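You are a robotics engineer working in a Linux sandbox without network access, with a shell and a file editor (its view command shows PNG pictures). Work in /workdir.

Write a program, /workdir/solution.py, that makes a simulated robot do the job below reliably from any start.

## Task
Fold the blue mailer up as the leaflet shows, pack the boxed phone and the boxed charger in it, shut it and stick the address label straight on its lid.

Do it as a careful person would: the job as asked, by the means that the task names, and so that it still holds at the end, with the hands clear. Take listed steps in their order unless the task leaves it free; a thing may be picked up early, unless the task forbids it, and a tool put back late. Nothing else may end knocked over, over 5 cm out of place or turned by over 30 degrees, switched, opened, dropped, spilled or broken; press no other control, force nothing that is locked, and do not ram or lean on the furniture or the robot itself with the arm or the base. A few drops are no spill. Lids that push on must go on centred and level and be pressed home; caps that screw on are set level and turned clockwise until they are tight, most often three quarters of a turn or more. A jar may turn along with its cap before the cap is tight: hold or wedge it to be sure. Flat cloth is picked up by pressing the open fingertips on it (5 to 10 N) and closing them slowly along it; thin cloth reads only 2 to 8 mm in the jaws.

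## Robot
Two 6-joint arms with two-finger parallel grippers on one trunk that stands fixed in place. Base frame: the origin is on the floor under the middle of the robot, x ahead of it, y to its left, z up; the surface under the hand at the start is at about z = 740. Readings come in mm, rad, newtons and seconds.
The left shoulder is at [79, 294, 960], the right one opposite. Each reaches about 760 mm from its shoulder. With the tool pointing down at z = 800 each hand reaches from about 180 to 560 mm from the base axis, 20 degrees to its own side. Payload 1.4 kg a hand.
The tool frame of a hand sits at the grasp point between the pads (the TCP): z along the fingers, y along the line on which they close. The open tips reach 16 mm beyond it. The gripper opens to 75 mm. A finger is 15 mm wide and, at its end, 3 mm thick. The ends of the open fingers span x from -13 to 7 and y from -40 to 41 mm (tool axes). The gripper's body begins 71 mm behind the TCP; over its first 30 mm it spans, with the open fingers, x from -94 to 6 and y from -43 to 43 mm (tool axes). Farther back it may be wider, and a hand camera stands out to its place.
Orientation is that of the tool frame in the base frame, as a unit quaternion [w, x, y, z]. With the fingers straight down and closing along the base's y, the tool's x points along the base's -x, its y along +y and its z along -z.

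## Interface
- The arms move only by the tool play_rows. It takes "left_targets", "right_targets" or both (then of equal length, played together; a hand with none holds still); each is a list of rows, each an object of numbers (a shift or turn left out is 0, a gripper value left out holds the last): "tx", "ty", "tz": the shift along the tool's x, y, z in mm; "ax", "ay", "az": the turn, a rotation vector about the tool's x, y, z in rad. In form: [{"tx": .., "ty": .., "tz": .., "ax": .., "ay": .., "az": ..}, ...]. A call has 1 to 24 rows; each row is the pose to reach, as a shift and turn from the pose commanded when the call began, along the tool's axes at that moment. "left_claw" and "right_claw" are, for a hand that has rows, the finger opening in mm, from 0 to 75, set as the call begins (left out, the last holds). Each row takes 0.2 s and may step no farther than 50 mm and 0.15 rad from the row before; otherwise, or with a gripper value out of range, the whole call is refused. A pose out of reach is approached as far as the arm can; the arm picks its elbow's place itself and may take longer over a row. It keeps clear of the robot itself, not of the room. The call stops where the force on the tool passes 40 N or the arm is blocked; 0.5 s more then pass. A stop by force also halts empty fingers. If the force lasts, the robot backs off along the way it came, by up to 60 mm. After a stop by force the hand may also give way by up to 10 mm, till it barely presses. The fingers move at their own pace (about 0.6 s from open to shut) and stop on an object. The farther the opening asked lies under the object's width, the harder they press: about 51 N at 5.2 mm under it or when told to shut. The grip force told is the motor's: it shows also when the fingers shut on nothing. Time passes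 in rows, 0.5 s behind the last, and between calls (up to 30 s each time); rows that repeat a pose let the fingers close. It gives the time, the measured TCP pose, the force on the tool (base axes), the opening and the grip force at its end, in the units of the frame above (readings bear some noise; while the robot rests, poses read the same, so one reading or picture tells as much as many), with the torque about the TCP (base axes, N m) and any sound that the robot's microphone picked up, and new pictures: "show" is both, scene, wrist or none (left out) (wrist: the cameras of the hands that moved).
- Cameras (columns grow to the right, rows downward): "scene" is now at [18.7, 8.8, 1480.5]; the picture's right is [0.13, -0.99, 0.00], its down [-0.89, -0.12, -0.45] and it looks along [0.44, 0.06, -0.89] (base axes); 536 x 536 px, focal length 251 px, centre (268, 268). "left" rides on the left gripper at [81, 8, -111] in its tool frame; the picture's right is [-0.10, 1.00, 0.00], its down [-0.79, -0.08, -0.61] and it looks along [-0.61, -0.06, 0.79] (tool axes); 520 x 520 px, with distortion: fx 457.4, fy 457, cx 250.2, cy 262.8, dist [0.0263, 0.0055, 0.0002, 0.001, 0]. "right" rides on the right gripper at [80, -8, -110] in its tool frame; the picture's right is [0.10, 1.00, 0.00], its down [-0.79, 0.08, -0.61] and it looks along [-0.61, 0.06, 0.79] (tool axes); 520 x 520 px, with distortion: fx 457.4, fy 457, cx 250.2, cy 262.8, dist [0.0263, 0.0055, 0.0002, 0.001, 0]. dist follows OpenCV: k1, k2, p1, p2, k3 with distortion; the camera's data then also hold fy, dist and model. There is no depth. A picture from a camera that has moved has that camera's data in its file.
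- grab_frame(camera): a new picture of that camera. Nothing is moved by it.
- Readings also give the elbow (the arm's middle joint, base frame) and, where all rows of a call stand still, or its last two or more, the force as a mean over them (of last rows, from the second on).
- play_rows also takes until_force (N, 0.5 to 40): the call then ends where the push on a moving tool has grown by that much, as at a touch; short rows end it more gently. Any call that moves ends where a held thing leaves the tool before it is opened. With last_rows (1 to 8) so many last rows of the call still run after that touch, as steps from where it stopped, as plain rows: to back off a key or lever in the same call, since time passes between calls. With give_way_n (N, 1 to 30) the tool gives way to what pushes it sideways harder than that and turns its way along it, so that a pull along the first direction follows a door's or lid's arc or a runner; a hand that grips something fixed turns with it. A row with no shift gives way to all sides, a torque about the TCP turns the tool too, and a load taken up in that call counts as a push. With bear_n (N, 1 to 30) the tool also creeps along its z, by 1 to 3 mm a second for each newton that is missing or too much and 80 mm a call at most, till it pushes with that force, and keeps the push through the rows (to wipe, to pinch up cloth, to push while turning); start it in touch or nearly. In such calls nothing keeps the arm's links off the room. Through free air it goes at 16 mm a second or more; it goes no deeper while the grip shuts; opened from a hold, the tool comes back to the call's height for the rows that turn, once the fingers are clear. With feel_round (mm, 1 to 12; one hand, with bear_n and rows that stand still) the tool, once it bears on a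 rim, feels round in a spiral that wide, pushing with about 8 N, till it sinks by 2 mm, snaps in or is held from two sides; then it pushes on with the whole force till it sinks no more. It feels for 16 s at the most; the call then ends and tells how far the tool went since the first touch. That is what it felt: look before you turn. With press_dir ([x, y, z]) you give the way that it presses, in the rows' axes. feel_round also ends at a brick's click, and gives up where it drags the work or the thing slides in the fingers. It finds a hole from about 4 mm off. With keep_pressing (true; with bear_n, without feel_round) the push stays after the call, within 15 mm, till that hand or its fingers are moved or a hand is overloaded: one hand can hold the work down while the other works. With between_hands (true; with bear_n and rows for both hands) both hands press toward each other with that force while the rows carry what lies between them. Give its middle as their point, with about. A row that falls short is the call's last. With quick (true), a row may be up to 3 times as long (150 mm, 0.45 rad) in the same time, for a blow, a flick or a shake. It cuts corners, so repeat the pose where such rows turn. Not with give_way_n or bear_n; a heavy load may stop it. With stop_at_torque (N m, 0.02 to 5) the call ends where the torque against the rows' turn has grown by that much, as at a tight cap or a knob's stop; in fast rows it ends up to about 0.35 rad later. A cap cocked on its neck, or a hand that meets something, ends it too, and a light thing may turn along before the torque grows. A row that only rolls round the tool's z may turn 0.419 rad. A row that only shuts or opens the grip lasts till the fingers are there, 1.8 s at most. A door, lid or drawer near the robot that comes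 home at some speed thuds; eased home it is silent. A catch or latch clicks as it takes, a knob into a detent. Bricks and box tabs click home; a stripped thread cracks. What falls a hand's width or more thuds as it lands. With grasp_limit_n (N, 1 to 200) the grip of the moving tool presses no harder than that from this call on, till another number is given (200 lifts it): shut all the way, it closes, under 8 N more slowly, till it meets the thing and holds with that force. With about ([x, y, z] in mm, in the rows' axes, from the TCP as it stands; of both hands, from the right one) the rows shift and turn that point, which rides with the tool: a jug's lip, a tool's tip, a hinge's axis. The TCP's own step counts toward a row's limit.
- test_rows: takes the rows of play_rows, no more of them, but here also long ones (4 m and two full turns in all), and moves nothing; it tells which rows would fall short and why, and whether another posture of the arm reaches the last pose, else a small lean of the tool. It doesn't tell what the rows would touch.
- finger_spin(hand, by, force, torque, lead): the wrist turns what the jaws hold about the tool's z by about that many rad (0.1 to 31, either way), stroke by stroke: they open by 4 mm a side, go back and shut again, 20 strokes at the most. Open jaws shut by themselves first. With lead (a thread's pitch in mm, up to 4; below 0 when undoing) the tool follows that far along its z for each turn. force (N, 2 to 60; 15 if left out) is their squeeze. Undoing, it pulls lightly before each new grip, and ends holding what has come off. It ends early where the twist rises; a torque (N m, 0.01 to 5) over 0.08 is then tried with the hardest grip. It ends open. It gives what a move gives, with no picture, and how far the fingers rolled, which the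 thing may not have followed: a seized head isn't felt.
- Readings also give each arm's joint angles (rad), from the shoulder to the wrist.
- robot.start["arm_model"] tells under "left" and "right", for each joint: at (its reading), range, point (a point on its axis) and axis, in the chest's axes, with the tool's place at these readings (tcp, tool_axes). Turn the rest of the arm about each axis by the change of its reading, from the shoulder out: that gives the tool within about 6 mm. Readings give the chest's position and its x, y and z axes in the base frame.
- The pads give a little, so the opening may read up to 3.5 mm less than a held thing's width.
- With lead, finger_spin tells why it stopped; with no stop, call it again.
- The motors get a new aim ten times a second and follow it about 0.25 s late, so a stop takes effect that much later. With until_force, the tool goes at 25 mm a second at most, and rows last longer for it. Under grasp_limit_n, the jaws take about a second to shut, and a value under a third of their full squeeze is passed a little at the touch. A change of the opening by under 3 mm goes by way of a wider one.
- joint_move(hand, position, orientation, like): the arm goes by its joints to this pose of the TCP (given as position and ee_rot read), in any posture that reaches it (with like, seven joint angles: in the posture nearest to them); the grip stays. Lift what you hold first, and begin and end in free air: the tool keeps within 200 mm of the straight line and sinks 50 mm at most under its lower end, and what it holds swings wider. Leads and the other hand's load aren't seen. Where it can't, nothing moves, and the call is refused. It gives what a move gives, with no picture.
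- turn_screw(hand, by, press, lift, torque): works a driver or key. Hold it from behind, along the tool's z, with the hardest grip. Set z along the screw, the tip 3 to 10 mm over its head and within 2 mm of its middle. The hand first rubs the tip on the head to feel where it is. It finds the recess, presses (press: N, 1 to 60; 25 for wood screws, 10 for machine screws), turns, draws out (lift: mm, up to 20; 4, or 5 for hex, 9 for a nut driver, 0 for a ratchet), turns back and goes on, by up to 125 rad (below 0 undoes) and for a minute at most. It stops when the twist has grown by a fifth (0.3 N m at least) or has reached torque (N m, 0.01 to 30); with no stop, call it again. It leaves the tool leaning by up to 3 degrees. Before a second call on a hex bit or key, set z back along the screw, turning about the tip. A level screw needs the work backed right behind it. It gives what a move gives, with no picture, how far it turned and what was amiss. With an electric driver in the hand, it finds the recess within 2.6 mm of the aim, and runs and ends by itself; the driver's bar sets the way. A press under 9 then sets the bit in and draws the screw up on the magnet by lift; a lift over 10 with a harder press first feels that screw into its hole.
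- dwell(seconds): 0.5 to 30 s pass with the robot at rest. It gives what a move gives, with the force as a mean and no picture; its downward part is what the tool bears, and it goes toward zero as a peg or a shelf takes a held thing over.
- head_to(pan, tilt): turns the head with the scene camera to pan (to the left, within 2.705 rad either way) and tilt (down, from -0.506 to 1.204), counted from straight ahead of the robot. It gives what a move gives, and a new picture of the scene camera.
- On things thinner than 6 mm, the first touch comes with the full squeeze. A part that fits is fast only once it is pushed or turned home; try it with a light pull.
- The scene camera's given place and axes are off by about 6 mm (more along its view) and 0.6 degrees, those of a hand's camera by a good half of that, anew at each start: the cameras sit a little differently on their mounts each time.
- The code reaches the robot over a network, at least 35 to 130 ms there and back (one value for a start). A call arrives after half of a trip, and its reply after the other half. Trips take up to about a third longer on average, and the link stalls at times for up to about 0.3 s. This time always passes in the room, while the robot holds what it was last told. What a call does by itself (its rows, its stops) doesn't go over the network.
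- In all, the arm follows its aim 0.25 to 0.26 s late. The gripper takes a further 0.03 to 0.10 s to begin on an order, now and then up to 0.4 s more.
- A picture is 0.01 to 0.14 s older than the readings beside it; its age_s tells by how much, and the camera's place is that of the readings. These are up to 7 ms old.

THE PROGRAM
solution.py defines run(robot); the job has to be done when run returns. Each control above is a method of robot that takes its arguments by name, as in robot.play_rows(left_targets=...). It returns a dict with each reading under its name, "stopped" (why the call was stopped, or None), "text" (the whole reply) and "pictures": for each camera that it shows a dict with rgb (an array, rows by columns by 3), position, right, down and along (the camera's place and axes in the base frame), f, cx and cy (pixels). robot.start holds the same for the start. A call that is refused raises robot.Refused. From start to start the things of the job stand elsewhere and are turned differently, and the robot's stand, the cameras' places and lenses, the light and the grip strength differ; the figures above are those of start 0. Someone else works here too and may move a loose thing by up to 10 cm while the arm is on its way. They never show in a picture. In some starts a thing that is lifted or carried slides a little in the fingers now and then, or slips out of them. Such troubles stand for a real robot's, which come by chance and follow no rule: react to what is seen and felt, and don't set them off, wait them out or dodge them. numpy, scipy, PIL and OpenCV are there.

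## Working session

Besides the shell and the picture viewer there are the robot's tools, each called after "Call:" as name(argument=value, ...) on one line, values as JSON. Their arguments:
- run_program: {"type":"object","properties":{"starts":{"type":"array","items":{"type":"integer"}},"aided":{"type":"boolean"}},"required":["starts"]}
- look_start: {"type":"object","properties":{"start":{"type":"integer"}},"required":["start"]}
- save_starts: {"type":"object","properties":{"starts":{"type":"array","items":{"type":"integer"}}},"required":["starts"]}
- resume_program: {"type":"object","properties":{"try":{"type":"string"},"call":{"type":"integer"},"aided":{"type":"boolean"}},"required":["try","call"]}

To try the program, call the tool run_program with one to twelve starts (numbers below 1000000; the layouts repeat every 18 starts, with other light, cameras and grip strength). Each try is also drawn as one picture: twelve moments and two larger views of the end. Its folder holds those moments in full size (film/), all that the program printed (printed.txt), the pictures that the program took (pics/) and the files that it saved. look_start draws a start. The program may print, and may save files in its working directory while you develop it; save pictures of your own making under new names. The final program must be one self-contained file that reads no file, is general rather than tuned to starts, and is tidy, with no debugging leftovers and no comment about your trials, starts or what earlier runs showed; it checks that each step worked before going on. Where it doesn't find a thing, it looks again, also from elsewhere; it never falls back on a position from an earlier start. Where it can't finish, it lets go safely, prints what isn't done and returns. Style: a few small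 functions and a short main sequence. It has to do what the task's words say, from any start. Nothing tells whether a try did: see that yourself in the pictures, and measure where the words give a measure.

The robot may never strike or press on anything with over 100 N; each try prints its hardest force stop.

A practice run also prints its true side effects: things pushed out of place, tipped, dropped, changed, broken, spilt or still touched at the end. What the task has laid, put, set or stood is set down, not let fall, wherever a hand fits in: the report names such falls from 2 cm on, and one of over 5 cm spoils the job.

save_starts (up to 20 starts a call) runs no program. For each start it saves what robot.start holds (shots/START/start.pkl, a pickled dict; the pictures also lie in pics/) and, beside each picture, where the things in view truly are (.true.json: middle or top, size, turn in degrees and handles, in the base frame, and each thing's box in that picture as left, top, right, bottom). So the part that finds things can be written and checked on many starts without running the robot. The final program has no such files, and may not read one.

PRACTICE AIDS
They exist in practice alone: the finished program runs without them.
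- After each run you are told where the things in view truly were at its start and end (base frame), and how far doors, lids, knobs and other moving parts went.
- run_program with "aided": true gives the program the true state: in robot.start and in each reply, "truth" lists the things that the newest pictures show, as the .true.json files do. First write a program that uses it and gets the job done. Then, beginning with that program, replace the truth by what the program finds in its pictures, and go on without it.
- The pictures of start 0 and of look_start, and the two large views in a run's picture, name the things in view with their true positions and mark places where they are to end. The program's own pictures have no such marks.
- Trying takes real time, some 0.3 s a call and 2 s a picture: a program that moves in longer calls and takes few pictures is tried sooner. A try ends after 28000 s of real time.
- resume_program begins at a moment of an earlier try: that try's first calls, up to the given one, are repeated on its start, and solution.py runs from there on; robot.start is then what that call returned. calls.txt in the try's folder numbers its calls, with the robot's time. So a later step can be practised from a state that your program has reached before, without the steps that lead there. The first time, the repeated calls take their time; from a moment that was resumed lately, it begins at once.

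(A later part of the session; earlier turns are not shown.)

Call:
run_program(starts=[55,56,58,59,60,61,63,64,66,67,69,70], aided=true)

```text
start 55: the program ran to its end; ended at 1038 s after 519 calls; force stops 0; side effects: none; picture: runs/096_start55/film.png
truly, at the start (base frame, mm): blue mailer middle [463.0, 248.0, 741.0], turned -98.0 degrees; boxed phone middle [478.0, -124.0, 749.0], turned -39.0 degrees; blue mailer inside top [467.0, 248.0, 743.0], turned -98.0 degrees; boxed charger middle [563.0, 17.0, 750.0], turned 147.0 degrees; address label middle [390.0, 582.0, 815.0], turned -79.0 degrees; blue mailer front wall middle [381.0, 259.0, 741.0], turned to 0.0 degrees (shut 90.0, open 0.0); blue mailer left front ear middle [398.0, 371.0, 741.0], turned to -0.0 degrees (shut 90.0, open 0.0); blue mailer right front ear middle [367.0, 148.0, 741.0], turned to -0.0 degrees (shut 90.0, open 0.0); blue mailer right inner wall middle [437.0, 56.0, 741.0], turned to -0.0 degrees (shut 90.0, open 0.0); blue mailer right wall top middle [441.0, 90.0, 741.0], turned to -0.0 degrees (shut 90.0, open 0.0); blue mailer right outer wall middle [446.0, 124.0, 741.0], turned to -0.0 degrees (shut 90.0, open 0.0); blue mailer left outer wall middle [480.0, 372.0, 741.0], turned to 0.0 degrees (shut 90.0, open 0.0); blue mailer left wall top middle [485.0, 407.0, 741.0], turned to -0.0 degrees (shut 90.0, open 0.0); blue mailer back wall middle [546.0, 237.0, 741.0], turned to -0.0 degrees (shut 90.0, open 0.0); blue mailer left inner wall middle [490.0, 440.0, 742.0], turned to -0.0 degrees (shut 90.0, open 0.0); blue mailer right back ear middle [529.0, 126.0, 741.0], turned to 0.0 degrees (shut 90.0, open 0.0)
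truly, at the end (base frame, mm): blue mailer middle [372.0, 54.0, 741.0], turned -87.0 degrees; boxed phone middle [362.0, -303.0, 749.0], turned -39.0 degrees; blue mailer inside top [376.0, 54.0, 743.0], turned -87.0 degrees; boxed charger middle [500.0, -88.0, 750.0], turned 142.0 degrees; blue mailer left lid wing middle [429.0, 162.0, 854.0], turned to 6.7 degrees (shut 90.0, open 0.0); blue mailer left wall top middle [366.0, 144.0, 805.0], turned to 81.5 degrees (shut 90.0, open 0.0); blue mailer left front ear middle [334.0, 142.0, 774.0], turned to 89.4 degrees (shut 90.0, open 0.0); blue mailer left outer wall middle [366.0, 147.0, 773.0], turned to 89.5 degrees (shut 90.0, open 0.0); blue mailer left inner wall middle [367.0, 140.0, 775.0], turned to 97.8 degrees (shut 90.0, open 0.0); blue mailer tuck flap middle [449.0, 59.0, 930.0], turned to -1.1 degrees (shut 90.0, open 0.0); blue mailer left back ear middle [399.0, 146.0, 774.0], turned to 89.4 degrees (shut 90.0, open 0.0); blue mailer lid middle [438.0, 58.0, 853.0], turned to -0.3 degrees (shut 90.0, open 0.0); blue mailer front wall middle [316.0, 51.0, 772.0], turned to 82.4 degrees (shut 90.0, open 0.0); blue mailer right lid wing middle [442.0, -47.0, 854.0], turned to 6.5 degrees (shut 90.0, open 0.0); blue mailer right wall top middle [377.0, -36.0, 805.0], turned to 82.5 degrees (shut 90.0, open 0.0); blue mailer right front ear middle [344.0, -38.0, 774.0], turned to 89.4 degrees (shut 90.0, open 0.0)
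truly, parts that move: blue mailer front wall turns from 90 (shut) to 0 (open) degrees: 0 at the start, 0 to 147.1 on the way, 82.4 at the end; blue mailer left front ear turns from 90 (shut) to 0 (open) degrees: -0 at the start, -21.4 to 162.4 on the way, 89.4 at the end; blue mailer right front ear turns from 90 (shut) to 0 (open) degrees: -0 at the start, -21.4 to 159.9 on the way, 89.4 at the end; blue mailer right inner wall turns from 90 (shut) to 0 (open) degrees: -0 at the start, -0.1 to 110.3 on the way, 96.8 at the end; blue mailer right wall top turns from 90 (shut) to 0 (open) degrees: -0 at the start, -0.7 to 86.2 on the way, 82.5 at the end; blue mailer right outer wall turns from 90 (shut) to 0 (open) degrees: -0 at the start, -0.9 to 92.2 on the way, 89.5 at the end; blue mailer left outer wall turns from 90 (shut) to 0 (open) degrees: 0 at the start, 0 to 92.5 on the way, 89.5 at the end; blue mailer left wall top turns from 90 (shut) to 0 (open) degrees: -0 at the start, -1 to 82.6 on the way, 81.5 at the end
pack the phone FAILED Trouble('the hands cannot get clear, or a thing is lost') 519 M[371 54 3.0] F=82 lfe=89 rfe=89 ri=97 rt=82 ro=90 lo=90 lt=82 B=82 li=98 rbe=89 rw=6 lbe=89 lw=7

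start 56: the program ran to its end; ended at 1768 s after 904 calls; force stops 1, the hardest at 40 N; side effects: none; picture: runs/096_start56/film.png
truly, at the start (base frame, mm): blue mailer middle [428.0, 134.0, 742.0], turned -73.0 degrees; boxed phone middle [393.0, -251.0, 749.0], turned -35.0 degrees; blue mailer inside top [431.0, 135.0, 743.0], turned -73.0 degrees; boxed charger middle [574.0, -226.0, 750.0], turned -20.0 degrees; address label middle [444.0, 425.0, 815.0], turned -80.0 degrees; blue mailer front wall middle [348.0, 110.0, 741.0], turned to 0.0 degrees (shut 90.0, open 0.0); blue mailer right front ear middle [382.0, 3.0, 741.0], turned to -0.0 degrees (shut 90.0, open 0.0); blue mailer left front ear middle [317.0, 218.0, 741.0], turned to -0.0 degrees (shut 90.0, open 0.0); blue mailer left outer wall middle [392.0, 253.0, 742.0], turned to -0.0 degrees (shut 90.0, open 0.0); blue mailer left wall top middle [382.0, 287.0, 742.0], turned to -0.0 degrees (shut 90.0, open 0.0); blue mailer right wall top middle [473.0, -20.0, 742.0], turned to -0.0 degrees (shut 90.0, open 0.0); blue mailer right outer wall middle [463.0, 14.0, 742.0], turned to 0.0 degrees (shut 90.0, open 0.0); blue mailer right inner wall middle [483.0, -52.0, 742.0], turned to -0.0 degrees (shut 90.0, open 0.0); blue mailer left inner wall middle [372.0, 319.0, 742.0], turned to -0.0 degrees (shut 90.0, open 0.0); blue mailer back wall middle [507.0, 157.0, 742.0], turned to -0.0 degrees (shut 90.0, open 0.0); blue mailer left back ear middle [474.0, 265.0, 742.0], turned to 0.0 degrees (shut 90.0, open 0.0)
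truly, at the end (base frame, mm): blue mailer middle [366.0, 32.0, 741.0], turned -88.0 degrees; address label middle [366.0, 12.0, 804.0], turned -88.0 degrees; blue mailer left wall top middle [364.0, 122.0, 805.0], turned to 79.6 degrees (shut 90.0, open 0.0); blue mailer left front ear middle [331.0, 121.0, 774.0], turned to 89.4 degrees (shut 90.0, open 0.0); blue mailer left outer wall middle [364.0, 126.0, 773.0], turned to 89.6 degrees (shut 90.0, open 0.0); blue mailer left lid wing middle [365.0, 115.0, 779.0], turned to 89.1 degrees (shut 90.0, open 0.0); blue mailer left inner wall middle [364.0, 119.0, 775.0], turned to 99.6 degrees (shut 90.0, open 0.0); blue mailer right wall top middle [369.0, -58.0, 805.0], turned to 84.8 degrees (shut 90.0, open 0.0); blue mailer right front ear middle [336.0, -59.0, 774.0], turned to 89.7 degrees (shut 90.0, open 0.0); blue mailer lid middle [367.0, 32.0, 802.0], turned to 91.4 degrees (shut 90.0, open 0.0); blue mailer right outer wall middle [369.0, -61.0, 773.0], turned to 89.6 degrees (shut 90.0, open 0.0); label feeder middle [487.0, 433.0, 777.0], turned -80.0 degrees; blue mailer right lid wing middle [370.0, -50.0, 779.0], turned to 89.1 degrees (shut 90.0, open 0.0); blue mailer right inner wall middle [369.0, -54.0, 774.0], turned to 94.5 degrees (shut 90.0, open 0.0); blue mailer front wall middle [311.0, 31.0, 772.0], turned to 82.7 degrees (shut 90.0, open 0.0); blue mailer tuck flap middle [317.0, 31.0, 772.0], turned to 88.0 degrees (shut 90.0, open 0.0)
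truly, parts that move: blue mailer front wall turns from 90 (shut) to 0 (open) degrees: 0 at the start, 0 to 147.2 on the way, 82.7 at the end; blue mailer right front ear turns from 90 (shut) to 0 (open) degrees: -0 at the start, -21.7 to 164.6 on the way, 89.7 at the end; blue mailer left front ear turns from 90 (shut) to 0 (open) degrees: -0 at the start, -21.7 to 161.4 on the way, 89.4 at the end; blue mailer left outer wall turns from 90 (shut) to 0 (open) degrees: -0 at the start, -0 to 92.7 on the way, 89.6 at the end; blue mailer left wall top turns from 90 (shut) to 0 (open) degrees: -0 at the start, -1.6 to 82.9 on the way, 79.6 at the end; blue mailer right wall top turns from 90 (shut) to 0 (open) degrees: -0 at the start, -0.5 to 87.5 on the way, 84.8 at the end; blue mailer right outer wall turns from 90 (shut) to 0 (open) degrees: 0 at the start, -0.8 to 92.2 on the way, 89.6 at the end; blue mailer right inner wall turns from 90 (shut) to 0 (open) degrees: -0 at the start, -0 to 112.6 on the way, 94.5 at the end
END 904 M[366 32 1.5] F=83 rfe=90 lfe=89 lo=90 lt=80 rt=85 ro=90 ri=94 li=100 B=91 lbe=90 rbe=90 lw=89 Lid=91 rw=89 Tk=88

start 58: the program ran to its end; ended at 553 s after 285 calls; force stops 0; side effects: none; picture: runs/096_start58/film.png
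truly, at the start (base frame, mm): blue mailer middle [440.0, -14.0, 741.0], turned -105.0 degrees; boxed phone middle [364.0, -302.0, 749.0], turned 64.0 degrees; blue mailer inside top [444.0, -15.0, 743.0], turned -105.0 degrees; boxed charger middle [546.0, -330.0, 750.0], turned -28.0 degrees; address label middle [462.0, 419.0, 815.0], turned -104.0 degrees; blue mailer left front ear middle [391.0, 116.0, 741.0], turned to -0.0 degrees (shut 90.0, open 0.0); blue mailer front wall middle [360.0, 8.0, 741.0], turned to 0.0 degrees (shut 90.0, open 0.0); blue mailer right front ear middle [331.0, -101.0, 741.0], turned to -0.0 degrees (shut 90.0, open 0.0); blue mailer left outer wall middle [473.0, 107.0, 741.0], turned to -0.0 degrees (shut 90.0, open 0.0); blue mailer right inner wall middle [388.0, -201.0, 741.0], turned to -0.0 degrees (shut 90.0, open 0.0); blue mailer right wall top middle [397.0, -168.0, 741.0], turned to -0.0 degrees (shut 90.0, open 0.0); blue mailer left wall top middle [482.0, 140.0, 741.0], turned to -0.0 degrees (shut 90.0, open 0.0); blue mailer right outer wall middle [407.0, -134.0, 741.0], turned to -0.0 degrees (shut 90.0, open 0.0); blue mailer left inner wall middle [491.0, 173.0, 741.0], turned to -0.0 degrees (shut 90.0, open 0.0); blue mailer right back ear middle [489.0, -144.0, 741.0], turned to 0.0 degrees (shut 90.0, open 0.0); blue mailer left back ear middle [548.0, 73.0, 741.0], turned to 0.0 degrees (shut 90.0, open 0.0)
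truly, at the end (base frame, mm): blue mailer middle [382.0, 29.0, 741.0], turned -94.0 degrees; boxed phone middle [364.0, -328.0, 749.0], turned 63.0 degrees; blue mailer inside top [386.0, 28.0, 743.0], turned -94.0 degrees; boxed charger middle [515.0, -299.0, 750.0], turned -28.0 degrees; address label middle [462.0, 419.0, 815.0], turned -104.0 degrees; blue mailer right lid wing middle [475.0, -83.0, 843.0], turned to 0.0 degrees (shut 90.0, open 0.0); blue mailer left lid wing middle [488.0, 127.0, 843.0], turned to 0.0 degrees (shut 90.0, open 0.0); blue mailer right back ear middle [441.0, -88.0, 768.0], turned to -7.2 degrees (shut 90.0, open 0.0); blue mailer tuck flap middle [516.0, 20.0, 913.0], turned to 0.4 degrees (shut 90.0, open 0.0); blue mailer right inner wall middle [370.0, -165.0, 741.0], turned to 0.2 degrees (shut 90.0, open 0.0); blue mailer left back ear middle [456.0, 137.0, 768.0], turned to -7.3 degrees (shut 90.0, open 0.0); blue mailer left inner wall middle [394.0, 222.0, 742.0], turned to 0.0 degrees (shut 90.0, open 0.0); blue mailer right wall top middle [372.0, -131.0, 742.0], turned to -0.3 degrees (shut 90.0, open 0.0); blue mailer left wall top middle [392.0, 188.0, 742.0], turned to 0.1 degrees (shut 90.0, open 0.0); blue mailer left front ear middle [318.0, 145.0, 764.0], turned to 0.0 degrees (shut 90.0, open 0.0); blue mailer lid middle [482.0, 22.0, 843.0], turned to -1.5 degrees (shut 90.0, open 0.0)
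truly, parts that move: blue mailer left front ear turns from 90 (shut) to 0 (open) degrees: -0 at the start, -0 to -0 on the way, 0 at the end; blue mailer front wall turns from 90 (shut) to 0 (open) degrees: 0 at the start, 0 to 126.1 on the way, 48.3 at the end; blue mailer right front ear turns from 90 (shut) to 0 (open) degrees: -0 at the start, -0 to 1.1 on the way, 0.9 at the end; blue mailer left outer wall turns from 90 (shut) to 0 (open) degrees: -0 at the start, -0 to 0.8 on the way, 0 at the end; blue mailer right inner wall turns from 90 (shut) to 0 (open) degrees: -0 at the start, -0.1 to 0.4 on the way, 0.2 at the end; blue mailer right wall top turns from 90 (shut) to 0 (open) degrees: -0 at the start, -0.4 to 0.2 on the way, -0.3 at the end; blue mailer left wall top turns from 90 (shut) to 0 (open) degrees: -0 at the start, -0.1 to 0.1 on the way, 0.1 at the end; blue mailer right outer wall turns from 90 (shut) to 0 (open) degrees: -0 at the start, -0.8 to 0.9 on the way, 0 at the end
fold the front wall FAILED Trouble('it does not work') 285 M[382 29 -4.0] F=48 rbe=-7 lbe=-7 B=65

start 59: the program ran to its end; ended at 1231 s after 595 calls; force stops 3, the hardest at 40 N; side effects: none; picture: runs/096_start59/film.png
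truly, at the start (base frame, mm): blue mailer middle [419.0, 102.0, 741.0], turned -121.0 degrees; boxed phone middle [368.0, -188.0, 749.0], turned 177.0 degrees; blue mailer inside top [423.0, 100.0, 743.0], turned -121.0 degrees; boxed charger middle [546.0, -204.0, 750.0], turned 47.0 degrees; address label middle [375.0, 544.0, 815.0], turned -94.0 degrees; blue mailer right inner wall middle [320.0, -65.0, 741.0], turned to -0.0 degrees (shut 90.0, open 0.0); blue mailer right wall top middle [338.0, -35.0, 741.0], turned to -0.0 degrees (shut 90.0, open 0.0); blue mailer left front ear middle [407.0, 240.0, 741.0], turned to -0.0 degrees (shut 90.0, open 0.0); blue mailer right front ear middle [292.0, 47.0, 741.0], turned to -0.0 degrees (shut 90.0, open 0.0); blue mailer right outer wall middle [355.0, -5.0, 741.0], turned to -0.0 degrees (shut 90.0, open 0.0); blue mailer front wall middle [348.0, 144.0, 741.0], turned to 0.0 degrees (shut 90.0, open 0.0); blue mailer left outer wall middle [483.0, 210.0, 741.0], turned to -0.0 degrees (shut 90.0, open 0.0); blue mailer right back ear middle [432.0, -36.0, 741.0], turned to 0.0 degrees (shut 90.0, open 0.0); blue mailer left wall top middle [501.0, 239.0, 741.0], turned to -0.0 degrees (shut 90.0, open 0.0); blue mailer left inner wall middle [518.0, 269.0, 741.0], turned to -0.0 degrees (shut 90.0, open 0.0); blue mailer left back ear middle [547.0, 157.0, 741.0], turned to 0.0 degrees (shut 90.0, open 0.0)
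truly, at the end (base frame, mm): blue mailer middle [347.0, 60.0, 741.0], turned -90.0 degrees; boxed phone middle [390.0, -238.0, 749.0], turned 151.0 degrees; blue mailer inside top [351.0, 60.0, 743.0], turned -90.0 degrees; boxed charger middle [342.0, -344.0, 750.0], turned 61.0 degrees; address label middle [375.0, 544.0, 815.0], turned -94.0 degrees; blue mailer left lid wing middle [415.0, 164.0, 853.0], turned to 6.6 degrees (shut 90.0, open 0.0); blue mailer right lid wing middle [411.0, -46.0, 854.0], turned to 10.4 degrees (shut 90.0, open 0.0); blue mailer left wall top middle [348.0, 192.0, 794.0], turned to 39.7 degrees (shut 90.0, open 0.0); blue mailer left inner wall middle [348.0, 162.0, 807.0], turned to 71.7 degrees (shut 90.0, open 0.0); blue mailer tuck flap middle [429.0, 59.0, 930.0], turned to -1.3 degrees (shut 90.0, open 0.0); blue mailer left back ear middle [382.0, 153.0, 775.0], turned to 80.3 degrees (shut 90.0, open 0.0); blue mailer left outer wall middle [348.0, 173.0, 766.0], turned to 51.6 degrees (shut 90.0, open 0.0); blue mailer right back ear middle [381.0, -35.0, 775.0], turned to 78.8 degrees (shut 90.0, open 0.0); blue mailer left front ear middle [315.0, 151.0, 774.0], turned to 87.1 degrees (shut 90.0, open 0.0); blue mailer lid middle [416.0, 59.0, 853.0], turned to 0.6 degrees (shut 90.0, open 0.0); blue mailer right front ear middle [313.0, -31.0, 774.0], turned to 87.0 degrees (shut 90.0, open 0.0)
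truly, parts that move: blue mailer right inner wall turns from 90 (shut) to 0 (open) degrees: -0 at the start, -0 to 0.5 on the way, 0 at the end; blue mailer right wall top turns from 90 (shut) to 0 (open) degrees: -0 at the start, -0.5 to 0.1 on the way, -0.2 at the end; blue mailer left front ear turns from 90 (shut) to 0 (open) degrees: -0 at the start, -24.9 to 168.7 on the way, 87.1 at the end; blue mailer right front ear turns from 90 (shut) to 0 (open) degrees: -0 at the start, -24.9 to 170.1 on the way, 87 at the end; blue mailer right outer wall turns from 90 (shut) to 0 (open) degrees: -0 at the start, -0.7 to 1.4 on the way, 0.5 at the end; blue mailer front wall turns from 90 (shut) to 0 (open) degrees: 0 at the start, 0 to 148.5 on the way, 82.3 at the end; blue mailer left outer wall turns from 90 (shut) to 0 (open) degrees: -0 at the start, -0 to 91.3 on the way, 51.6 at the end; blue mailer right back ear turns from 90 (shut) to 0 (open) degrees: 0 at the start, -26.7 to 154.1 on the way, 78.8 at the end
fold the left wall FAILED Trouble('it does not work') 595 M[348 60 0.0] lfe=87 rfe=87 F=82 lo=52 rbe=79 lt=40 li=72 lbe=80 rw=10 B=81 lw=7

start 60: the program ran to its end; ended at 1093 s after 516 calls; force stops 2, the hardest at 40 N; side effects: none; picture: runs/096_start60/film.png
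truly, at the start (base frame, mm): blue mailer middle [364.0, 65.0, 741.0], turned -57.0 degrees; boxed phone middle [240.0, -214.0, 749.0], turned -38.0 degrees; blue mailer inside top [367.0, 67.0, 743.0], turned -57.0 degrees; boxed charger middle [351.0, -260.0, 750.0], turned 174.0 degrees; address label middle [397.0, 407.0, 815.0], turned -68.0 degrees; blue mailer right front ear middle [357.0, -74.0, 741.0], turned to -0.0 degrees (shut 90.0, open 0.0); blue mailer front wall middle [295.0, 19.0, 741.0], turned to 0.0 degrees (shut 90.0, open 0.0); blue mailer right outer wall middle [432.0, -40.0, 741.0], turned to -0.0 degrees (shut 90.0, open 0.0); blue mailer right wall top middle [451.0, -69.0, 741.0], turned to -0.0 degrees (shut 90.0, open 0.0); blue mailer right inner wall middle [470.0, -98.0, 741.0], turned to -0.0 degrees (shut 90.0, open 0.0); blue mailer left outer wall middle [296.0, 169.0, 741.0], turned to -0.0 degrees (shut 90.0, open 0.0); blue mailer left wall top middle [277.0, 199.0, 741.0], turned to -0.0 degrees (shut 90.0, open 0.0); blue mailer left front ear middle [234.0, 114.0, 741.0], turned to -0.0 degrees (shut 90.0, open 0.0); blue mailer left inner wall middle [258.0, 227.0, 741.0], turned to -0.0 degrees (shut 90.0, open 0.0); blue mailer left back ear middle [371.0, 203.0, 741.0], turned to 0.0 degrees (shut 90.0, open 0.0); blue mailer back wall middle [434.0, 110.0, 741.0], turned to -0.0 degrees (shut 90.0, open 0.0)
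truly, at the end (base frame, mm): blue mailer middle [351.0, 54.0, 741.0], turned -89.0 degrees; boxed phone middle [241.0, -214.0, 749.0], turned -38.0 degrees; blue mailer inside top [355.0, 54.0, 743.0], turned -89.0 degrees; boxed charger middle [351.0, -260.0, 750.0], turned 174.0 degrees; address label middle [397.0, 407.0, 815.0], turned -68.0 degrees; blue mailer left lid wing middle [417.0, 160.0, 853.0], turned to 1.1 degrees (shut 90.0, open 0.0); blue mailer right lid wing middle [419.0, -49.0, 853.0], turned to 8.6 degrees (shut 90.0, open 0.0); blue mailer left inner wall middle [348.0, 158.0, 807.0], turned to 72.5 degrees (shut 90.0, open 0.0); blue mailer left wall top middle [348.0, 187.0, 794.0], turned to 37.1 degrees (shut 90.0, open 0.0); blue mailer tuck flap middle [432.0, 56.0, 930.0], turned to -1.3 degrees (shut 90.0, open 0.0); blue mailer right back ear middle [387.0, -38.0, 775.0], turned to 82.0 degrees (shut 90.0, open 0.0); blue mailer left back ear middle [383.0, 148.0, 775.0], turned to 81.5 degrees (shut 90.0, open 0.0); blue mailer left outer wall middle [348.0, 167.0, 766.0], turned to 50.9 degrees (shut 90.0, open 0.0); blue mailer right front ear middle [318.0, -40.0, 775.0], turned to 82.4 degrees (shut 90.0, open 0.0); blue mailer right inner wall middle [355.0, -140.0, 742.0], turned to 0.2 degrees (shut 90.0, open 0.0); blue mailer left front ear middle [314.0, 147.0, 775.0], turned to 79.8 degrees (shut 90.0, open 0.0)
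truly, parts that move: blue mailer right front ear turns from 90 (shut) to 0 (open) degrees: -0 at the start, -21 to 161.9 on the way, 82.4 at the end; blue mailer front wall turns from 90 (shut) to 0 (open) degrees: 0 at the start, 0 to 147 on the way, 80.6 at the end; blue mailer right outer wall turns from 90 (shut) to 0 (open) degrees: -0 at the start, -0.9 to 0.9 on the way, 0.3 at the end; blue mailer right wall top turns from 90 (shut) to 0 (open) degrees: -0 at the start, -0.7 to -0 on the way, -0.4 at the end; blue mailer right inner wall turns from 90 (shut) to 0 (open) degrees: -0 at the start, -0.1 to 0.7 on the way, 0.2 at the end; blue mailer left outer wall turns from 90 (shut) to 0 (open) degrees: -0 at the start, -0 to 93.1 on the way, 50.9 at the end; blue mailer left wall top turns from 90 (shut) to 0 (open) degrees: -0 at the start, -0.4 to 69.9 on the way, 37.1 at the end; blue mailer left front ear turns from 90 (shut) to 0 (open) degrees: -0 at the start, -21 to 155.9 on the way, 79.8 at the end
fold the left wall FAILED Trouble('it does not work') 516 M[350 54 1.0] rfe=82 F=81 lo=51 lt=37 lfe=80 li=72 lbe=82 B=80 rbe=82 rw=9

start 61: the program ran to its end; ended at 1146 s after 532 calls; force stops 0; side effects: none; picture: runs/096_start61/film.png
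truly, at the start (base frame, mm): blue mailer middle [420.0, 10.0, 741.0], turned -79.0 degrees; boxed phone middle [402.0, -365.0, 749.0], turned 33.0 degrees; blue mailer inside top [424.0, 11.0, 743.0], turned -79.0 degrees; boxed charger middle [501.0, -314.0, 750.0], turned -18.0 degrees; address label middle [353.0, 388.0, 815.0], turned -109.0 degrees; blue mailer left front ear middle [320.0, 106.0, 741.0], turned to -0.0 degrees (shut 90.0, open 0.0); blue mailer left outer wall middle [398.0, 133.0, 741.0], turned to -0.0 degrees (shut 90.0, open 0.0); blue mailer front wall middle [339.0, -5.0, 741.0], turned to 0.0 degrees (shut 90.0, open 0.0); blue mailer left wall top middle [391.0, 167.0, 741.0], turned to -0.0 degrees (shut 90.0, open 0.0); blue mailer right front ear middle [361.0, -116.0, 741.0], turned to -0.0 degrees (shut 90.0, open 0.0); blue mailer left inner wall middle [385.0, 200.0, 741.0], turned to -0.0 degrees (shut 90.0, open 0.0); blue mailer left back ear middle [480.0, 136.0, 741.0], turned to 0.0 degrees (shut 90.0, open 0.0); blue mailer right outer wall middle [443.0, -113.0, 741.0], turned to -0.0 degrees (shut 90.0, open 0.0); blue mailer right wall top middle [450.0, -147.0, 741.0], turned to -0.0 degrees (shut 90.0, open 0.0); blue mailer back wall middle [502.0, 25.0, 741.0], turned to -0.0 degrees (shut 90.0, open 0.0); blue mailer right inner wall middle [456.0, -181.0, 741.0], turned to -0.0 degrees (shut 90.0, open 0.0)
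truly, at the end (base frame, mm): blue mailer middle [376.0, 15.0, 741.0], turned -91.0 degrees; boxed phone middle [402.0, -365.0, 749.0], turned 33.0 degrees; blue mailer inside top [380.0, 15.0, 743.0], turned -91.0 degrees; boxed charger middle [501.0, -314.0, 750.0], turned -18.0 degrees; address label middle [353.0, 388.0, 815.0], turned -109.0 degrees; blue mailer right lid wing middle [442.0, -91.0, 853.0], turned to 6.9 degrees (shut 90.0, open 0.0); blue mailer left lid wing middle [445.0, 119.0, 853.0], turned to 6.8 degrees (shut 90.0, open 0.0); blue mailer left wall top middle [378.0, 147.0, 794.0], turned to 38.3 degrees (shut 90.0, open 0.0); blue mailer left inner wall middle [377.0, 118.0, 807.0], turned to 72.4 degrees (shut 90.0, open 0.0); blue mailer tuck flap middle [459.0, 14.0, 929.0], turned to -1.3 degrees (shut 90.0, open 0.0); blue mailer right back ear middle [409.0, -77.0, 775.0], turned to 85.8 degrees (shut 90.0, open 0.0); blue mailer left back ear middle [412.0, 108.0, 775.0], turned to 79.3 degrees (shut 90.0, open 0.0); blue mailer left outer wall middle [377.0, 128.0, 766.0], turned to 51.5 degrees (shut 90.0, open 0.0); blue mailer right front ear middle [341.0, -78.0, 774.0], turned to 81.5 degrees (shut 90.0, open 0.0); blue mailer lid middle [446.0, 14.0, 853.0], turned to 0.8 degrees (shut 90.0, open 0.0); blue mailer left front ear middle [344.0, 108.0, 774.0], turned to 83.7 degrees (shut 90.0, open 0.0)
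truly, parts that move: blue mailer left front ear turns from 90 (shut) to 0 (open) degrees: -0 at the start, -24.2 to 162.1 on the way, 83.7 at the end; blue mailer left outer wall turns from 90 (shut) to 0 (open) degrees: -0 at the start, -0 to 93 on the way, 51.5 at the end; blue mailer front wall turns from 90 (shut) to 0 (open) degrees: 0 at the start, 0 to 148.2 on the way, 82.3 at the end; blue mailer left wall top turns from 90 (shut) to 0 (open) degrees: -0 at the start, -0.6 to 72.3 on the way, 38.3 at the end; blue mailer right front ear turns from 90 (shut) to 0 (open) degrees: -0 at the start, -24.2 to 159.7 on the way, 81.5 at the end; blue mailer left inner wall turns from 90 (shut) to 0 (open) degrees: -0 at the start, -0 to 121.5 on the way, 72.4 at the end; blue mailer left back ear turns from 90 (shut) to 0 (open) degrees: 0 at the start, -26.6 to 154.7 on the way, 79.3 at the end; blue mailer right outer wall turns from 90 (shut) to 0 (open) degrees: -0 at the start, -0.7 to 1 on the way, 0.3 at the end
fold the left wall FAILED Trouble('it does not work') 532 M[376 15 -1.0] lfe=84 lo=52 F=82 lt=38 rfe=82 li=72 lbe=79 B=80 rbe=86 rw=7 lw=7

start 63: the program ran to its end; ended at 1343 s after 640 calls; force stops 3, the hardest at 40 N; side effects: none; picture: runs/096_start63/film.png
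truly, at the start (base frame, mm): blue mailer middle [317.0, 37.0, 741.0], turned -120.0 degrees; boxed phone middle [257.0, -281.0, 749.0], turned -20.0 degrees; blue mailer inside top [320.0, 35.0, 743.0], turned -120.0 degrees; boxed charger middle [465.0, -353.0, 750.0], turned 142.0 degrees; address label middle [405.0, 331.0, 815.0], turned -70.0 degrees; blue mailer front wall middle [245.0, 79.0, 741.0], turned to 0.0 degrees (shut 90.0, open 0.0); blue mailer left outer wall middle [379.0, 145.0, 741.0], turned to -0.0 degrees (shut 90.0, open 0.0); blue mailer right lid wing middle [406.0, -136.0, 741.0], turned to 0.0 degrees (shut 90.0, open 0.0); blue mailer right back ear middle [330.0, -101.0, 741.0], turned to 0.0 degrees (shut 90.0, open 0.0); blue mailer left front ear middle [303.0, 176.0, 741.0], turned to -0.0 degrees (shut 90.0, open 0.0); blue mailer back wall middle [388.0, -5.0, 741.0], turned to -0.0 degrees (shut 90.0, open 0.0); blue mailer left back ear middle [444.0, 93.0, 741.0], turned to 0.0 degrees (shut 90.0, open 0.0); blue mailer left wall top middle [397.0, 175.0, 741.0], turned to -0.0 degrees (shut 90.0, open 0.0); blue mailer right inner wall middle [219.0, -130.0, 741.0], turned to -0.0 degrees (shut 90.0, open 0.0); blue mailer right wall top middle [236.0, -101.0, 741.0], turned to -0.0 degrees (shut 90.0, open 0.0); blue mailer right outer wall middle [254.0, -71.0, 741.0], turned to -0.0 degrees (shut 90.0, open 0.0)
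truly, at the end (base frame, mm): blue mailer middle [363.0, -5.0, 741.0], turned -89.0 degrees; boxed phone middle [262.0, -367.0, 749.0], turned -20.0 degrees; blue mailer inside top [367.0, -5.0, 743.0], turned -89.0 degrees; boxed charger middle [433.0, -321.0, 750.0], turned 142.0 degrees; address label middle [405.0, 331.0, 815.0], turned -70.0 degrees; blue mailer left lid wing middle [426.0, 101.0, 854.0], turned to 8.6 degrees (shut 90.0, open 0.0); blue mailer right lid wing middle [432.0, -109.0, 853.0], turned to 3.7 degrees (shut 90.0, open 0.0); blue mailer left wall top middle [361.0, 127.0, 794.0], turned to 41.2 degrees (shut 90.0, open 0.0); blue mailer left inner wall middle [361.0, 97.0, 806.0], turned to 70.8 degrees (shut 90.0, open 0.0); blue mailer tuck flap middle [443.0, -4.0, 930.0], turned to -1.3 degrees (shut 90.0, open 0.0); blue mailer left back ear middle [395.0, 89.0, 775.0], turned to 81.2 degrees (shut 90.0, open 0.0); blue mailer left outer wall middle [361.0, 108.0, 766.0], turned to 51.7 degrees (shut 90.0, open 0.0); blue mailer right back ear middle [399.0, -97.0, 775.0], turned to 83.1 degrees (shut 90.0, open 0.0); blue mailer lid middle [431.0, -4.0, 853.0], turned to 0.6 degrees (shut 90.0, open 0.0); blue mailer right front ear middle [331.0, -99.0, 775.0], turned to 80.8 degrees (shut 90.0, open 0.0); blue mailer left front ear middle [328.0, 86.0, 775.0], turned to 85.1 degrees (shut 90.0, open 0.0)
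truly, parts that move: blue mailer front wall turns from 90 (shut) to 0 (open) degrees: 0 at the start, 0 to 147.7 on the way, 81.3 at the end; blue mailer left outer wall turns from 90 (shut) to 0 (open) degrees: -0 at the start, -0 to 92.8 on the way, 51.7 at the end; blue mailer right lid wing turns from 90 (shut) to 0 (open) degrees: 0 at the start, 0 to 17.6 on the way, 3.7 at the end; blue mailer right back ear turns from 90 (shut) to 0 (open) degrees: 0 at the start, -26.2 to 161.9 on the way, 83.1 at the end; blue mailer left front ear turns from 90 (shut) to 0 (open) degrees: -0 at the start, -22.9 to 164.9 on the way, 85.1 at the end; blue mailer back wall turns from 90 (shut) to 0 (open) degrees: -0 at the start, -0.3 to 147.9 on the way, 81.3 at the end; blue mailer left back ear turns from 90 (shut) to 0 (open) degrees: 0 at the start, -26.2 to 156.9 on the way, 81.2 at the end; blue mailer left wall top turns from 90 (shut) to 0 (open) degrees: -0 at the start, -1.1 to 74.4 on the way, 41.2 at the end
fold the left wall FAILED Trouble('it does not work') 640 M[363 -5 1.0] F=81 lo=52 rw=4 rbe=83 lfe=85 B=81 lbe=81 lt=41 rfe=81 lw=9 li=71

start 64: the program ran to its end; ended at 1148 s after 560 calls; force stops 0; side effects: none; picture: runs/096_start64/film.png
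truly, at the start (base frame, mm): blue mailer middle [416.0, 26.0, 741.0], turned -72.0 degrees; boxed phone middle [413.0, -379.0, 749.0], turned -5.0 degrees; blue mailer inside top [420.0, 27.0, 743.0], turned -72.0 degrees; boxed charger middle [514.0, -248.0, 750.0], turned -82.0 degrees; address label middle [425.0, 374.0, 815.0], turned -102.0 degrees; blue mailer left wall top middle [366.0, 177.0, 741.0], turned to -0.0 degrees (shut 90.0, open 0.0); blue mailer left outer wall middle [377.0, 144.0, 741.0], turned to -0.0 degrees (shut 90.0, open 0.0); blue mailer left inner wall middle [355.0, 210.0, 741.0], turned to -0.0 degrees (shut 90.0, open 0.0); blue mailer left front ear middle [303.0, 107.0, 741.0], turned to -0.0 degrees (shut 90.0, open 0.0); blue mailer left back ear middle [458.0, 158.0, 741.0], turned to 0.0 degrees (shut 90.0, open 0.0); blue mailer front wall middle [337.0, 0.0, 741.0], turned to 0.0 degrees (shut 90.0, open 0.0); blue mailer back wall middle [495.0, 52.0, 741.0], turned to -0.0 degrees (shut 90.0, open 0.0); blue mailer left lid wing middle [539.0, 177.0, 741.0], turned to 0.0 degrees (shut 90.0, open 0.0); label feeder middle [467.0, 365.0, 777.0], turned -102.0 degrees; blue mailer right front ear middle [374.0, -107.0, 741.0], turned to -0.0 degrees (shut 90.0, open 0.0); blue mailer lid middle [572.0, 77.0, 741.0], turned to -0.0 degrees (shut 90.0, open 0.0)
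truly, at the end (base frame, mm): blue mailer middle [365.0, 3.0, 741.0], turned -93.0 degrees; boxed phone middle [413.0, -379.0, 749.0], turned -5.0 degrees; blue mailer inside top [369.0, 2.0, 743.0], turned -93.0 degrees; boxed charger middle [511.0, -283.0, 750.0], turned -82.0 degrees; address label middle [425.0, 374.0, 815.0], turned -102.0 degrees; blue mailer right lid wing middle [427.0, -106.0, 853.0], turned to 7.9 degrees (shut 90.0, open 0.0); blue mailer left lid wing middle [438.0, 104.0, 853.0], turned to 7.9 degrees (shut 90.0, open 0.0); blue mailer left inner wall middle [370.0, 106.0, 808.0], turned to 72.5 degrees (shut 90.0, open 0.0); blue mailer left wall top middle [372.0, 135.0, 795.0], turned to 36.5 degrees (shut 90.0, open 0.0); blue mailer tuck flap middle [449.0, -2.0, 929.0], turned to -1.3 degrees (shut 90.0, open 0.0); blue mailer left outer wall middle [371.0, 115.0, 766.0], turned to 51.8 degrees (shut 90.0, open 0.0); blue mailer right back ear middle [395.0, -93.0, 775.0], turned to 79.7 degrees (shut 90.0, open 0.0); blue mailer left back ear middle [405.0, 95.0, 775.0], turned to 78.5 degrees (shut 90.0, open 0.0); blue mailer left front ear middle [336.0, 97.0, 775.0], turned to 83.4 degrees (shut 90.0, open 0.0); blue mailer lid middle [436.0, -1.0, 853.0], turned to 0.5 degrees (shut 90.0, open 0.0); blue mailer right front ear middle [326.0, -89.0, 775.0], turned to 80.5 degrees (shut 90.0, open 0.0)
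truly, parts that move: blue mailer left wall top turns from 90 (shut) to 0 (open) degrees: -0 at the start, -1.6 to 70.8 on the way, 36.5 at the end; blue mailer left outer wall turns from 90 (shut) to 0 (open) degrees: -0 at the start, -0 to 93.4 on the way, 51.8 at the end; blue mailer left inner wall turns from 90 (shut) to 0 (open) degrees: -0 at the start, -0.1 to 122.2 on the way, 72.5 at the end; blue mailer left front ear turns from 90 (shut) to 0 (open) degrees: -0 at the start, -20.5 to 162.1 on the way, 83.4 at the end; blue mailer left back ear turns from 90 (shut) to 0 (open) degrees: 0 at the start, -26 to 151 on the way, 78.5 at the end; blue mailer front wall turns from 90 (shut) to 0 (open) degrees: 0 at the start, 0 to 146.7 on the way, 81.1 at the end; blue mailer back wall turns from 90 (shut) to 0 (open) degrees: -0 at the start, -0.5 to 147.6 on the way, 79.8 at the end; blue mailer left lid wing turns from 90 (shut) to 0 (open) degrees: 0 at the start, 0 to 23 on the way, 7.9 at the end
fold the left wall FAILED Trouble('it does not work') 560 M[365 3 -3.0] lt=36 lo=52 li=72 lfe=83 lbe=78 F=81 B=80 lw=8 rfe=80 rbe=80 rw=8

start 66: the program ran to its end; ended at 1487 s after 728 calls; force stops 1, the hardest at 40 N; side effects: none; picture: runs/096_start66/film.png
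truly, at the start (base frame, mm): blue mailer middle [390.0, 119.0, 741.0], turned -62.0 degrees; boxed phone middle [291.0, -231.0, 749.0], turned 127.0 degrees; blue mailer inside top [393.0, 121.0, 743.0], turned -62.0 degrees; boxed charger middle [499.0, -257.0, 750.0], turned -146.0 degrees; address label middle [327.0, 424.0, 815.0], turned -105.0 degrees; blue mailer left outer wall middle [330.0, 229.0, 741.0], turned to -0.0 degrees (shut 90.0, open 0.0); blue mailer left back ear middle [408.0, 257.0, 741.0], turned to 0.0 degrees (shut 90.0, open 0.0); blue mailer left wall top middle [314.0, 260.0, 741.0], turned to -0.0 degrees (shut 90.0, open 0.0); blue mailer left inner wall middle [298.0, 289.0, 741.0], turned to -0.0 degrees (shut 90.0, open 0.0); blue mailer left front ear middle [265.0, 179.0, 741.0], turned to -0.0 degrees (shut 90.0, open 0.0); blue mailer back wall middle [463.0, 158.0, 741.0], turned to -0.0 degrees (shut 90.0, open 0.0); blue mailer left lid wing middle [485.0, 289.0, 741.0], turned to 0.0 degrees (shut 90.0, open 0.0); label feeder middle [369.0, 413.0, 777.0], turned -105.0 degrees; blue mailer front wall middle [317.0, 80.0, 741.0], turned to 0.0 degrees (shut 90.0, open 0.0); blue mailer right front ear middle [371.0, -19.0, 741.0], turned to -0.0 degrees (shut 90.0, open 0.0); blue mailer lid middle [535.0, 197.0, 741.0], turned to -0.0 degrees (shut 90.0, open 0.0)
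truly, at the end (base frame, mm): blue mailer middle [360.0, 35.0, 741.0], turned -113.0 degrees; address label middle [352.0, 17.0, 804.0], turned -112.0 degrees; label feeder middle [368.0, 413.0, 777.0], turned -105.0 degrees; blue mailer left wall top middle [395.0, 118.0, 805.0], turned to 79.1 degrees (shut 90.0, open 0.0); blue mailer left front ear middle [364.0, 131.0, 774.0], turned to 89.4 degrees (shut 90.0, open 0.0); blue mailer right wall top middle [326.0, -48.0, 805.0], turned to 83.8 degrees (shut 90.0, open 0.0); blue mailer left outer wall middle [396.0, 121.0, 773.0], turned to 89.6 degrees (shut 90.0, open 0.0); blue mailer left inner wall middle [393.0, 115.0, 775.0], turned to 100.2 degrees (shut 90.0, open 0.0); blue mailer left lid wing middle [395.0, 109.0, 779.0], turned to 89.2 degrees (shut 90.0, open 0.0); blue mailer right outer wall middle [324.0, -51.0, 773.0], turned to 89.6 degrees (shut 90.0, open 0.0); blue mailer front wall middle [309.0, 56.0, 772.0], turned to 82.6 degrees (shut 90.0, open 0.0); blue mailer right inner wall middle [327.0, -45.0, 775.0], turned to 95.5 degrees (shut 90.0, open 0.0); blue mailer tuck flap middle [316.0, 53.0, 772.0], turned to 85.5 degrees (shut 90.0, open 0.0); blue mailer right front ear middle [295.0, -36.0, 774.0], turned to 89.5 degrees (shut 90.0, open 0.0); blue mailer lid middle [363.0, 34.0, 802.0], turned to 93.6 degrees (shut 90.0, open 0.0); blue mailer back wall middle [408.0, 15.0, 773.0], turned to 89.0 degrees (shut 90.0, open 0.0)
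truly, parts that move: blue mailer left outer wall turns from 90 (shut) to 0 (open) degrees: -0 at the start, -0.1 to 92.2 on the way, 89.6 at the end; blue mailer left back ear turns from 90 (shut) to 0 (open) degrees: 0 at the start, -27.7 to 157.9 on the way, 90 at the end; blue mailer left wall top turns from 90 (shut) to 0 (open) degrees: -0 at the start, -1.7 to 82.8 on the way, 79.1 at the end; blue mailer left inner wall turns from 90 (shut) to 0 (open) degrees: -0 at the start, -0.1 to 111.3 on the way, 100.2 at the end; blue mailer left front ear turns from 90 (shut) to 0 (open) degrees: -0 at the start, -24.9 to 163.4 on the way, 89.4 at the end; blue mailer back wall turns from 90 (shut) to 0 (open) degrees: -0 at the start, -0.3 to 148.8 on the way, 89 at the end; blue mailer left lid wing turns from 90 (shut) to 0 (open) degrees: 0 at the start, 0 to 172 on the way, 89.2 at the end; blue mailer front wall turns from 90 (shut) to 0 (open) degrees: 0 at the start, 0 to 148.5 on the way, 82.6 at the end
END 728 M[360 35 -22.7] lo=90 lbe=90 lt=79 li=100 lfe=89 B=89 lw=89 F=83 rfe=90 Lid=94 ro=90 rt=84 ri=96 rbe=90 Tk=86 rw=89

start 67: the program ran to its end; ended at 1524 s after 772 calls; force stops 0; side effects: none; picture: runs/096_start67/film.png
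truly, at the start (base frame, mm): blue mailer middle [410.0, 77.0, 741.0], turned -100.0 degrees; boxed phone middle [329.0, -210.0, 749.0], turned 108.0 degrees; blue mailer inside top [414.0, 76.0, 743.0], turned -100.0 degrees; boxed charger middle [478.0, -219.0, 750.0], turned -45.0 degrees; address label middle [366.0, 457.0, 815.0], turned -85.0 degrees; blue mailer left front ear middle [349.0, 202.0, 741.0], turned to -0.0 degrees (shut 90.0, open 0.0); blue mailer left outer wall middle [431.0, 200.0, 741.0], turned to -0.0 degrees (shut 90.0, open 0.0); blue mailer left wall top middle [437.0, 234.0, 741.0], turned to -0.0 degrees (shut 90.0, open 0.0); blue mailer left inner wall middle [443.0, 268.0, 741.0], turned to -0.0 degrees (shut 90.0, open 0.0); blue mailer front wall middle [328.0, 91.0, 741.0], turned to 0.0 degrees (shut 90.0, open 0.0); blue mailer right front ear middle [310.0, -20.0, 741.0], turned to -0.0 degrees (shut 90.0, open 0.0); blue mailer right inner wall middle [376.0, -114.0, 741.0], turned to -0.0 degrees (shut 90.0, open 0.0); blue mailer right wall top middle [382.0, -81.0, 741.0], turned to -0.0 degrees (shut 90.0, open 0.0); blue mailer right outer wall middle [388.0, -46.0, 741.0], turned to -0.0 degrees (shut 90.0, open 0.0); blue mailer left back ear middle [509.0, 174.0, 741.0], turned to 0.0 degrees (shut 90.0, open 0.0); label feeder middle [409.0, 461.0, 777.0], turned -85.0 degrees
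truly, at the end (base frame, mm): blue mailer middle [368.0, 69.0, 741.0], turned -109.0 degrees; address label middle [364.0, 50.0, 804.0], turned -109.0 degrees; blue mailer left wall top middle [396.0, 154.0, 805.0], turned to 80.6 degrees (shut 90.0, open 0.0); blue mailer left front ear middle [365.0, 165.0, 774.0], turned to 89.4 degrees (shut 90.0, open 0.0); blue mailer left outer wall middle [397.0, 158.0, 773.0], turned to 89.6 degrees (shut 90.0, open 0.0); blue mailer left inner wall middle [395.0, 151.0, 775.0], turned to 98.6 degrees (shut 90.0, open 0.0); blue mailer left lid wing middle [402.0, 144.0, 779.0], turned to 89.1 degrees (shut 90.0, open 0.0); blue mailer front wall middle [315.0, 87.0, 772.0], turned to 82.3 degrees (shut 90.0, open 0.0); label feeder middle [409.0, 461.0, 777.0], turned -85.0 degrees; blue mailer tuck flap middle [325.0, 83.0, 772.0], turned to 80.4 degrees (shut 90.0, open 0.0); blue mailer lid middle [375.0, 66.0, 802.0], turned to 98.3 degrees (shut 90.0, open 0.0); blue mailer left back ear middle [427.0, 144.0, 774.0], turned to 89.4 degrees (shut 90.0, open 0.0); blue mailer right wall top middle [339.0, -17.0, 805.0], turned to 80.3 degrees (shut 90.0, open 0.0); blue mailer right outer wall middle [338.0, -20.0, 773.0], turned to 89.6 degrees (shut 90.0, open 0.0); blue mailer right front ear middle [307.0, -6.0, 774.0], turned to 89.4 degrees (shut 90.0, open 0.0); blue mailer right back ear middle [369.0, -27.0, 774.0], turned to 89.4 degrees (shut 90.0, open 0.0)
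truly, parts that move: blue mailer left front ear turns from 90 (shut) to 0 (open) degrees: -0 at the start, -23.1 to 162.7 on the way, 89.4 at the end; blue mailer left outer wall turns from 90 (shut) to 0 (open) degrees: -0 at the start, -0 to 92.5 on the way, 89.6 at the end; blue mailer left wall top turns from 90 (shut) to 0 (open) degrees: -0 at the start, -1.6 to 81 on the way, 80.6 at the end; blue mailer left inner wall turns from 90 (shut) to 0 (open) degrees: -0 at the start, -0.1 to 111.5 on the way, 98.6 at the end; blue mailer front wall turns from 90 (shut) to 0 (open) degrees: 0 at the start, 0 to 147.8 on the way, 82.3 at the end; blue mailer right front ear turns from 90 (shut) to 0 (open) degrees: -0 at the start, -23.1 to 158.3 on the way, 89.4 at the end; blue mailer right inner wall turns from 90 (shut) to 0 (open) degrees: -0 at the start, -0.1 to 111.5 on the way, 98.9 at the end; blue mailer right wall top turns from 90 (shut) to 0 (open) degrees: -0 at the start, -1.7 to 83.9 on the way, 80.3 at the end
END 772 M[368 69 -18.4] lfe=89 lo=90 lt=81 li=99 F=82 rfe=89 ri=99 rt=80 ro=90 lbe=89 rbe=89 B=84 rw=89 lw=89 Lid=98 Tk=80

start 69: the program ran to its end; ended at 242 s after 115 calls; force stops 0; side effects: none; picture: runs/096_start69/film.png
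truly, at the start (base frame, mm): blue mailer middle [295.0, 89.0, 741.0], turned -53.0 degrees; boxed phone middle [254.0, -272.0, 749.0], turned 104.0 degrees; blue mailer inside top [299.0, 92.0, 743.0], turned -53.0 degrees; boxed charger middle [449.0, -210.0, 750.0], turned -104.0 degrees; address label middle [293.0, 396.0, 815.0], turned -57.0 degrees; blue mailer right front ear middle [298.0, -50.0, 741.0], turned to -0.0 degrees (shut 90.0, open 0.0); blue mailer back wall middle [362.0, 139.0, 741.0], turned to -0.0 degrees (shut 90.0, open 0.0); blue mailer right wall top middle [391.0, -39.0, 741.0], turned to -0.0 degrees (shut 90.0, open 0.0); blue mailer right inner wall middle [412.0, -66.0, 741.0], turned to -0.0 degrees (shut 90.0, open 0.0); blue mailer right outer wall middle [370.0, -11.0, 741.0], turned to -0.0 degrees (shut 90.0, open 0.0); blue mailer left back ear middle [293.0, 228.0, 741.0], turned to 0.0 degrees (shut 90.0, open 0.0); blue mailer left outer wall middle [220.0, 189.0, 741.0], turned to -0.0 degrees (shut 90.0, open 0.0); blue mailer front wall middle [229.0, 40.0, 741.0], turned to 0.0 degrees (shut 90.0, open 0.0); blue mailer left wall top middle [200.0, 217.0, 741.0], turned to -0.0 degrees (shut 90.0, open 0.0); blue mailer lid middle [427.0, 188.0, 741.0], turned to -0.0 degrees (shut 90.0, open 0.0); blue mailer right back ear middle [428.0, 48.0, 741.0], turned to 0.0 degrees (shut 90.0, open 0.0)
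truly, at the end (base frame, mm): blue mailer middle [313.0, 40.0, 741.0], turned -73.0 degrees; boxed phone middle [254.0, -272.0, 749.0], turned 104.0 degrees; blue mailer inside top [317.0, 41.0, 743.0], turned -73.0 degrees; boxed charger middle [449.0, -210.0, 750.0], turned -104.0 degrees; address label middle [293.0, 396.0, 815.0], turned -57.0 degrees; blue mailer front wall middle [234.0, 16.0, 742.0], turned to 0.0 degrees (shut 90.0, open 0.0); blue mailer right front ear middle [268.0, -92.0, 742.0], turned to 0.0 degrees (shut 90.0, open 0.0); blue mailer right outer wall middle [350.0, -80.0, 742.0], turned to 0.0 degrees (shut 90.0, open 0.0); blue mailer left front ear middle [202.0, 124.0, 742.0], turned to 0.0 degrees (shut 90.0, open 0.0); blue mailer right wall top middle [360.0, -113.0, 742.0], turned to 0.0 degrees (shut 90.0, open 0.0); blue mailer back wall middle [393.0, 64.0, 741.0], turned to -0.0 degrees (shut 90.0, open 0.0); blue mailer left outer wall middle [277.0, 159.0, 742.0], turned to 0.0 degrees (shut 90.0, open 0.0); blue mailer right back ear middle [424.0, -44.0, 742.0], turned to 0.2 degrees (shut 90.0, open 0.0); blue mailer right inner wall middle [370.0, -145.0, 742.0], turned to 0.0 degrees (shut 90.0, open 0.0); blue mailer left wall top middle [267.0, 193.0, 742.0], turned to 0.0 degrees (shut 90.0, open 0.0); blue mailer left back ear middle [358.0, 171.0, 742.0], turned to 0.0 degrees (shut 90.0, open 0.0)
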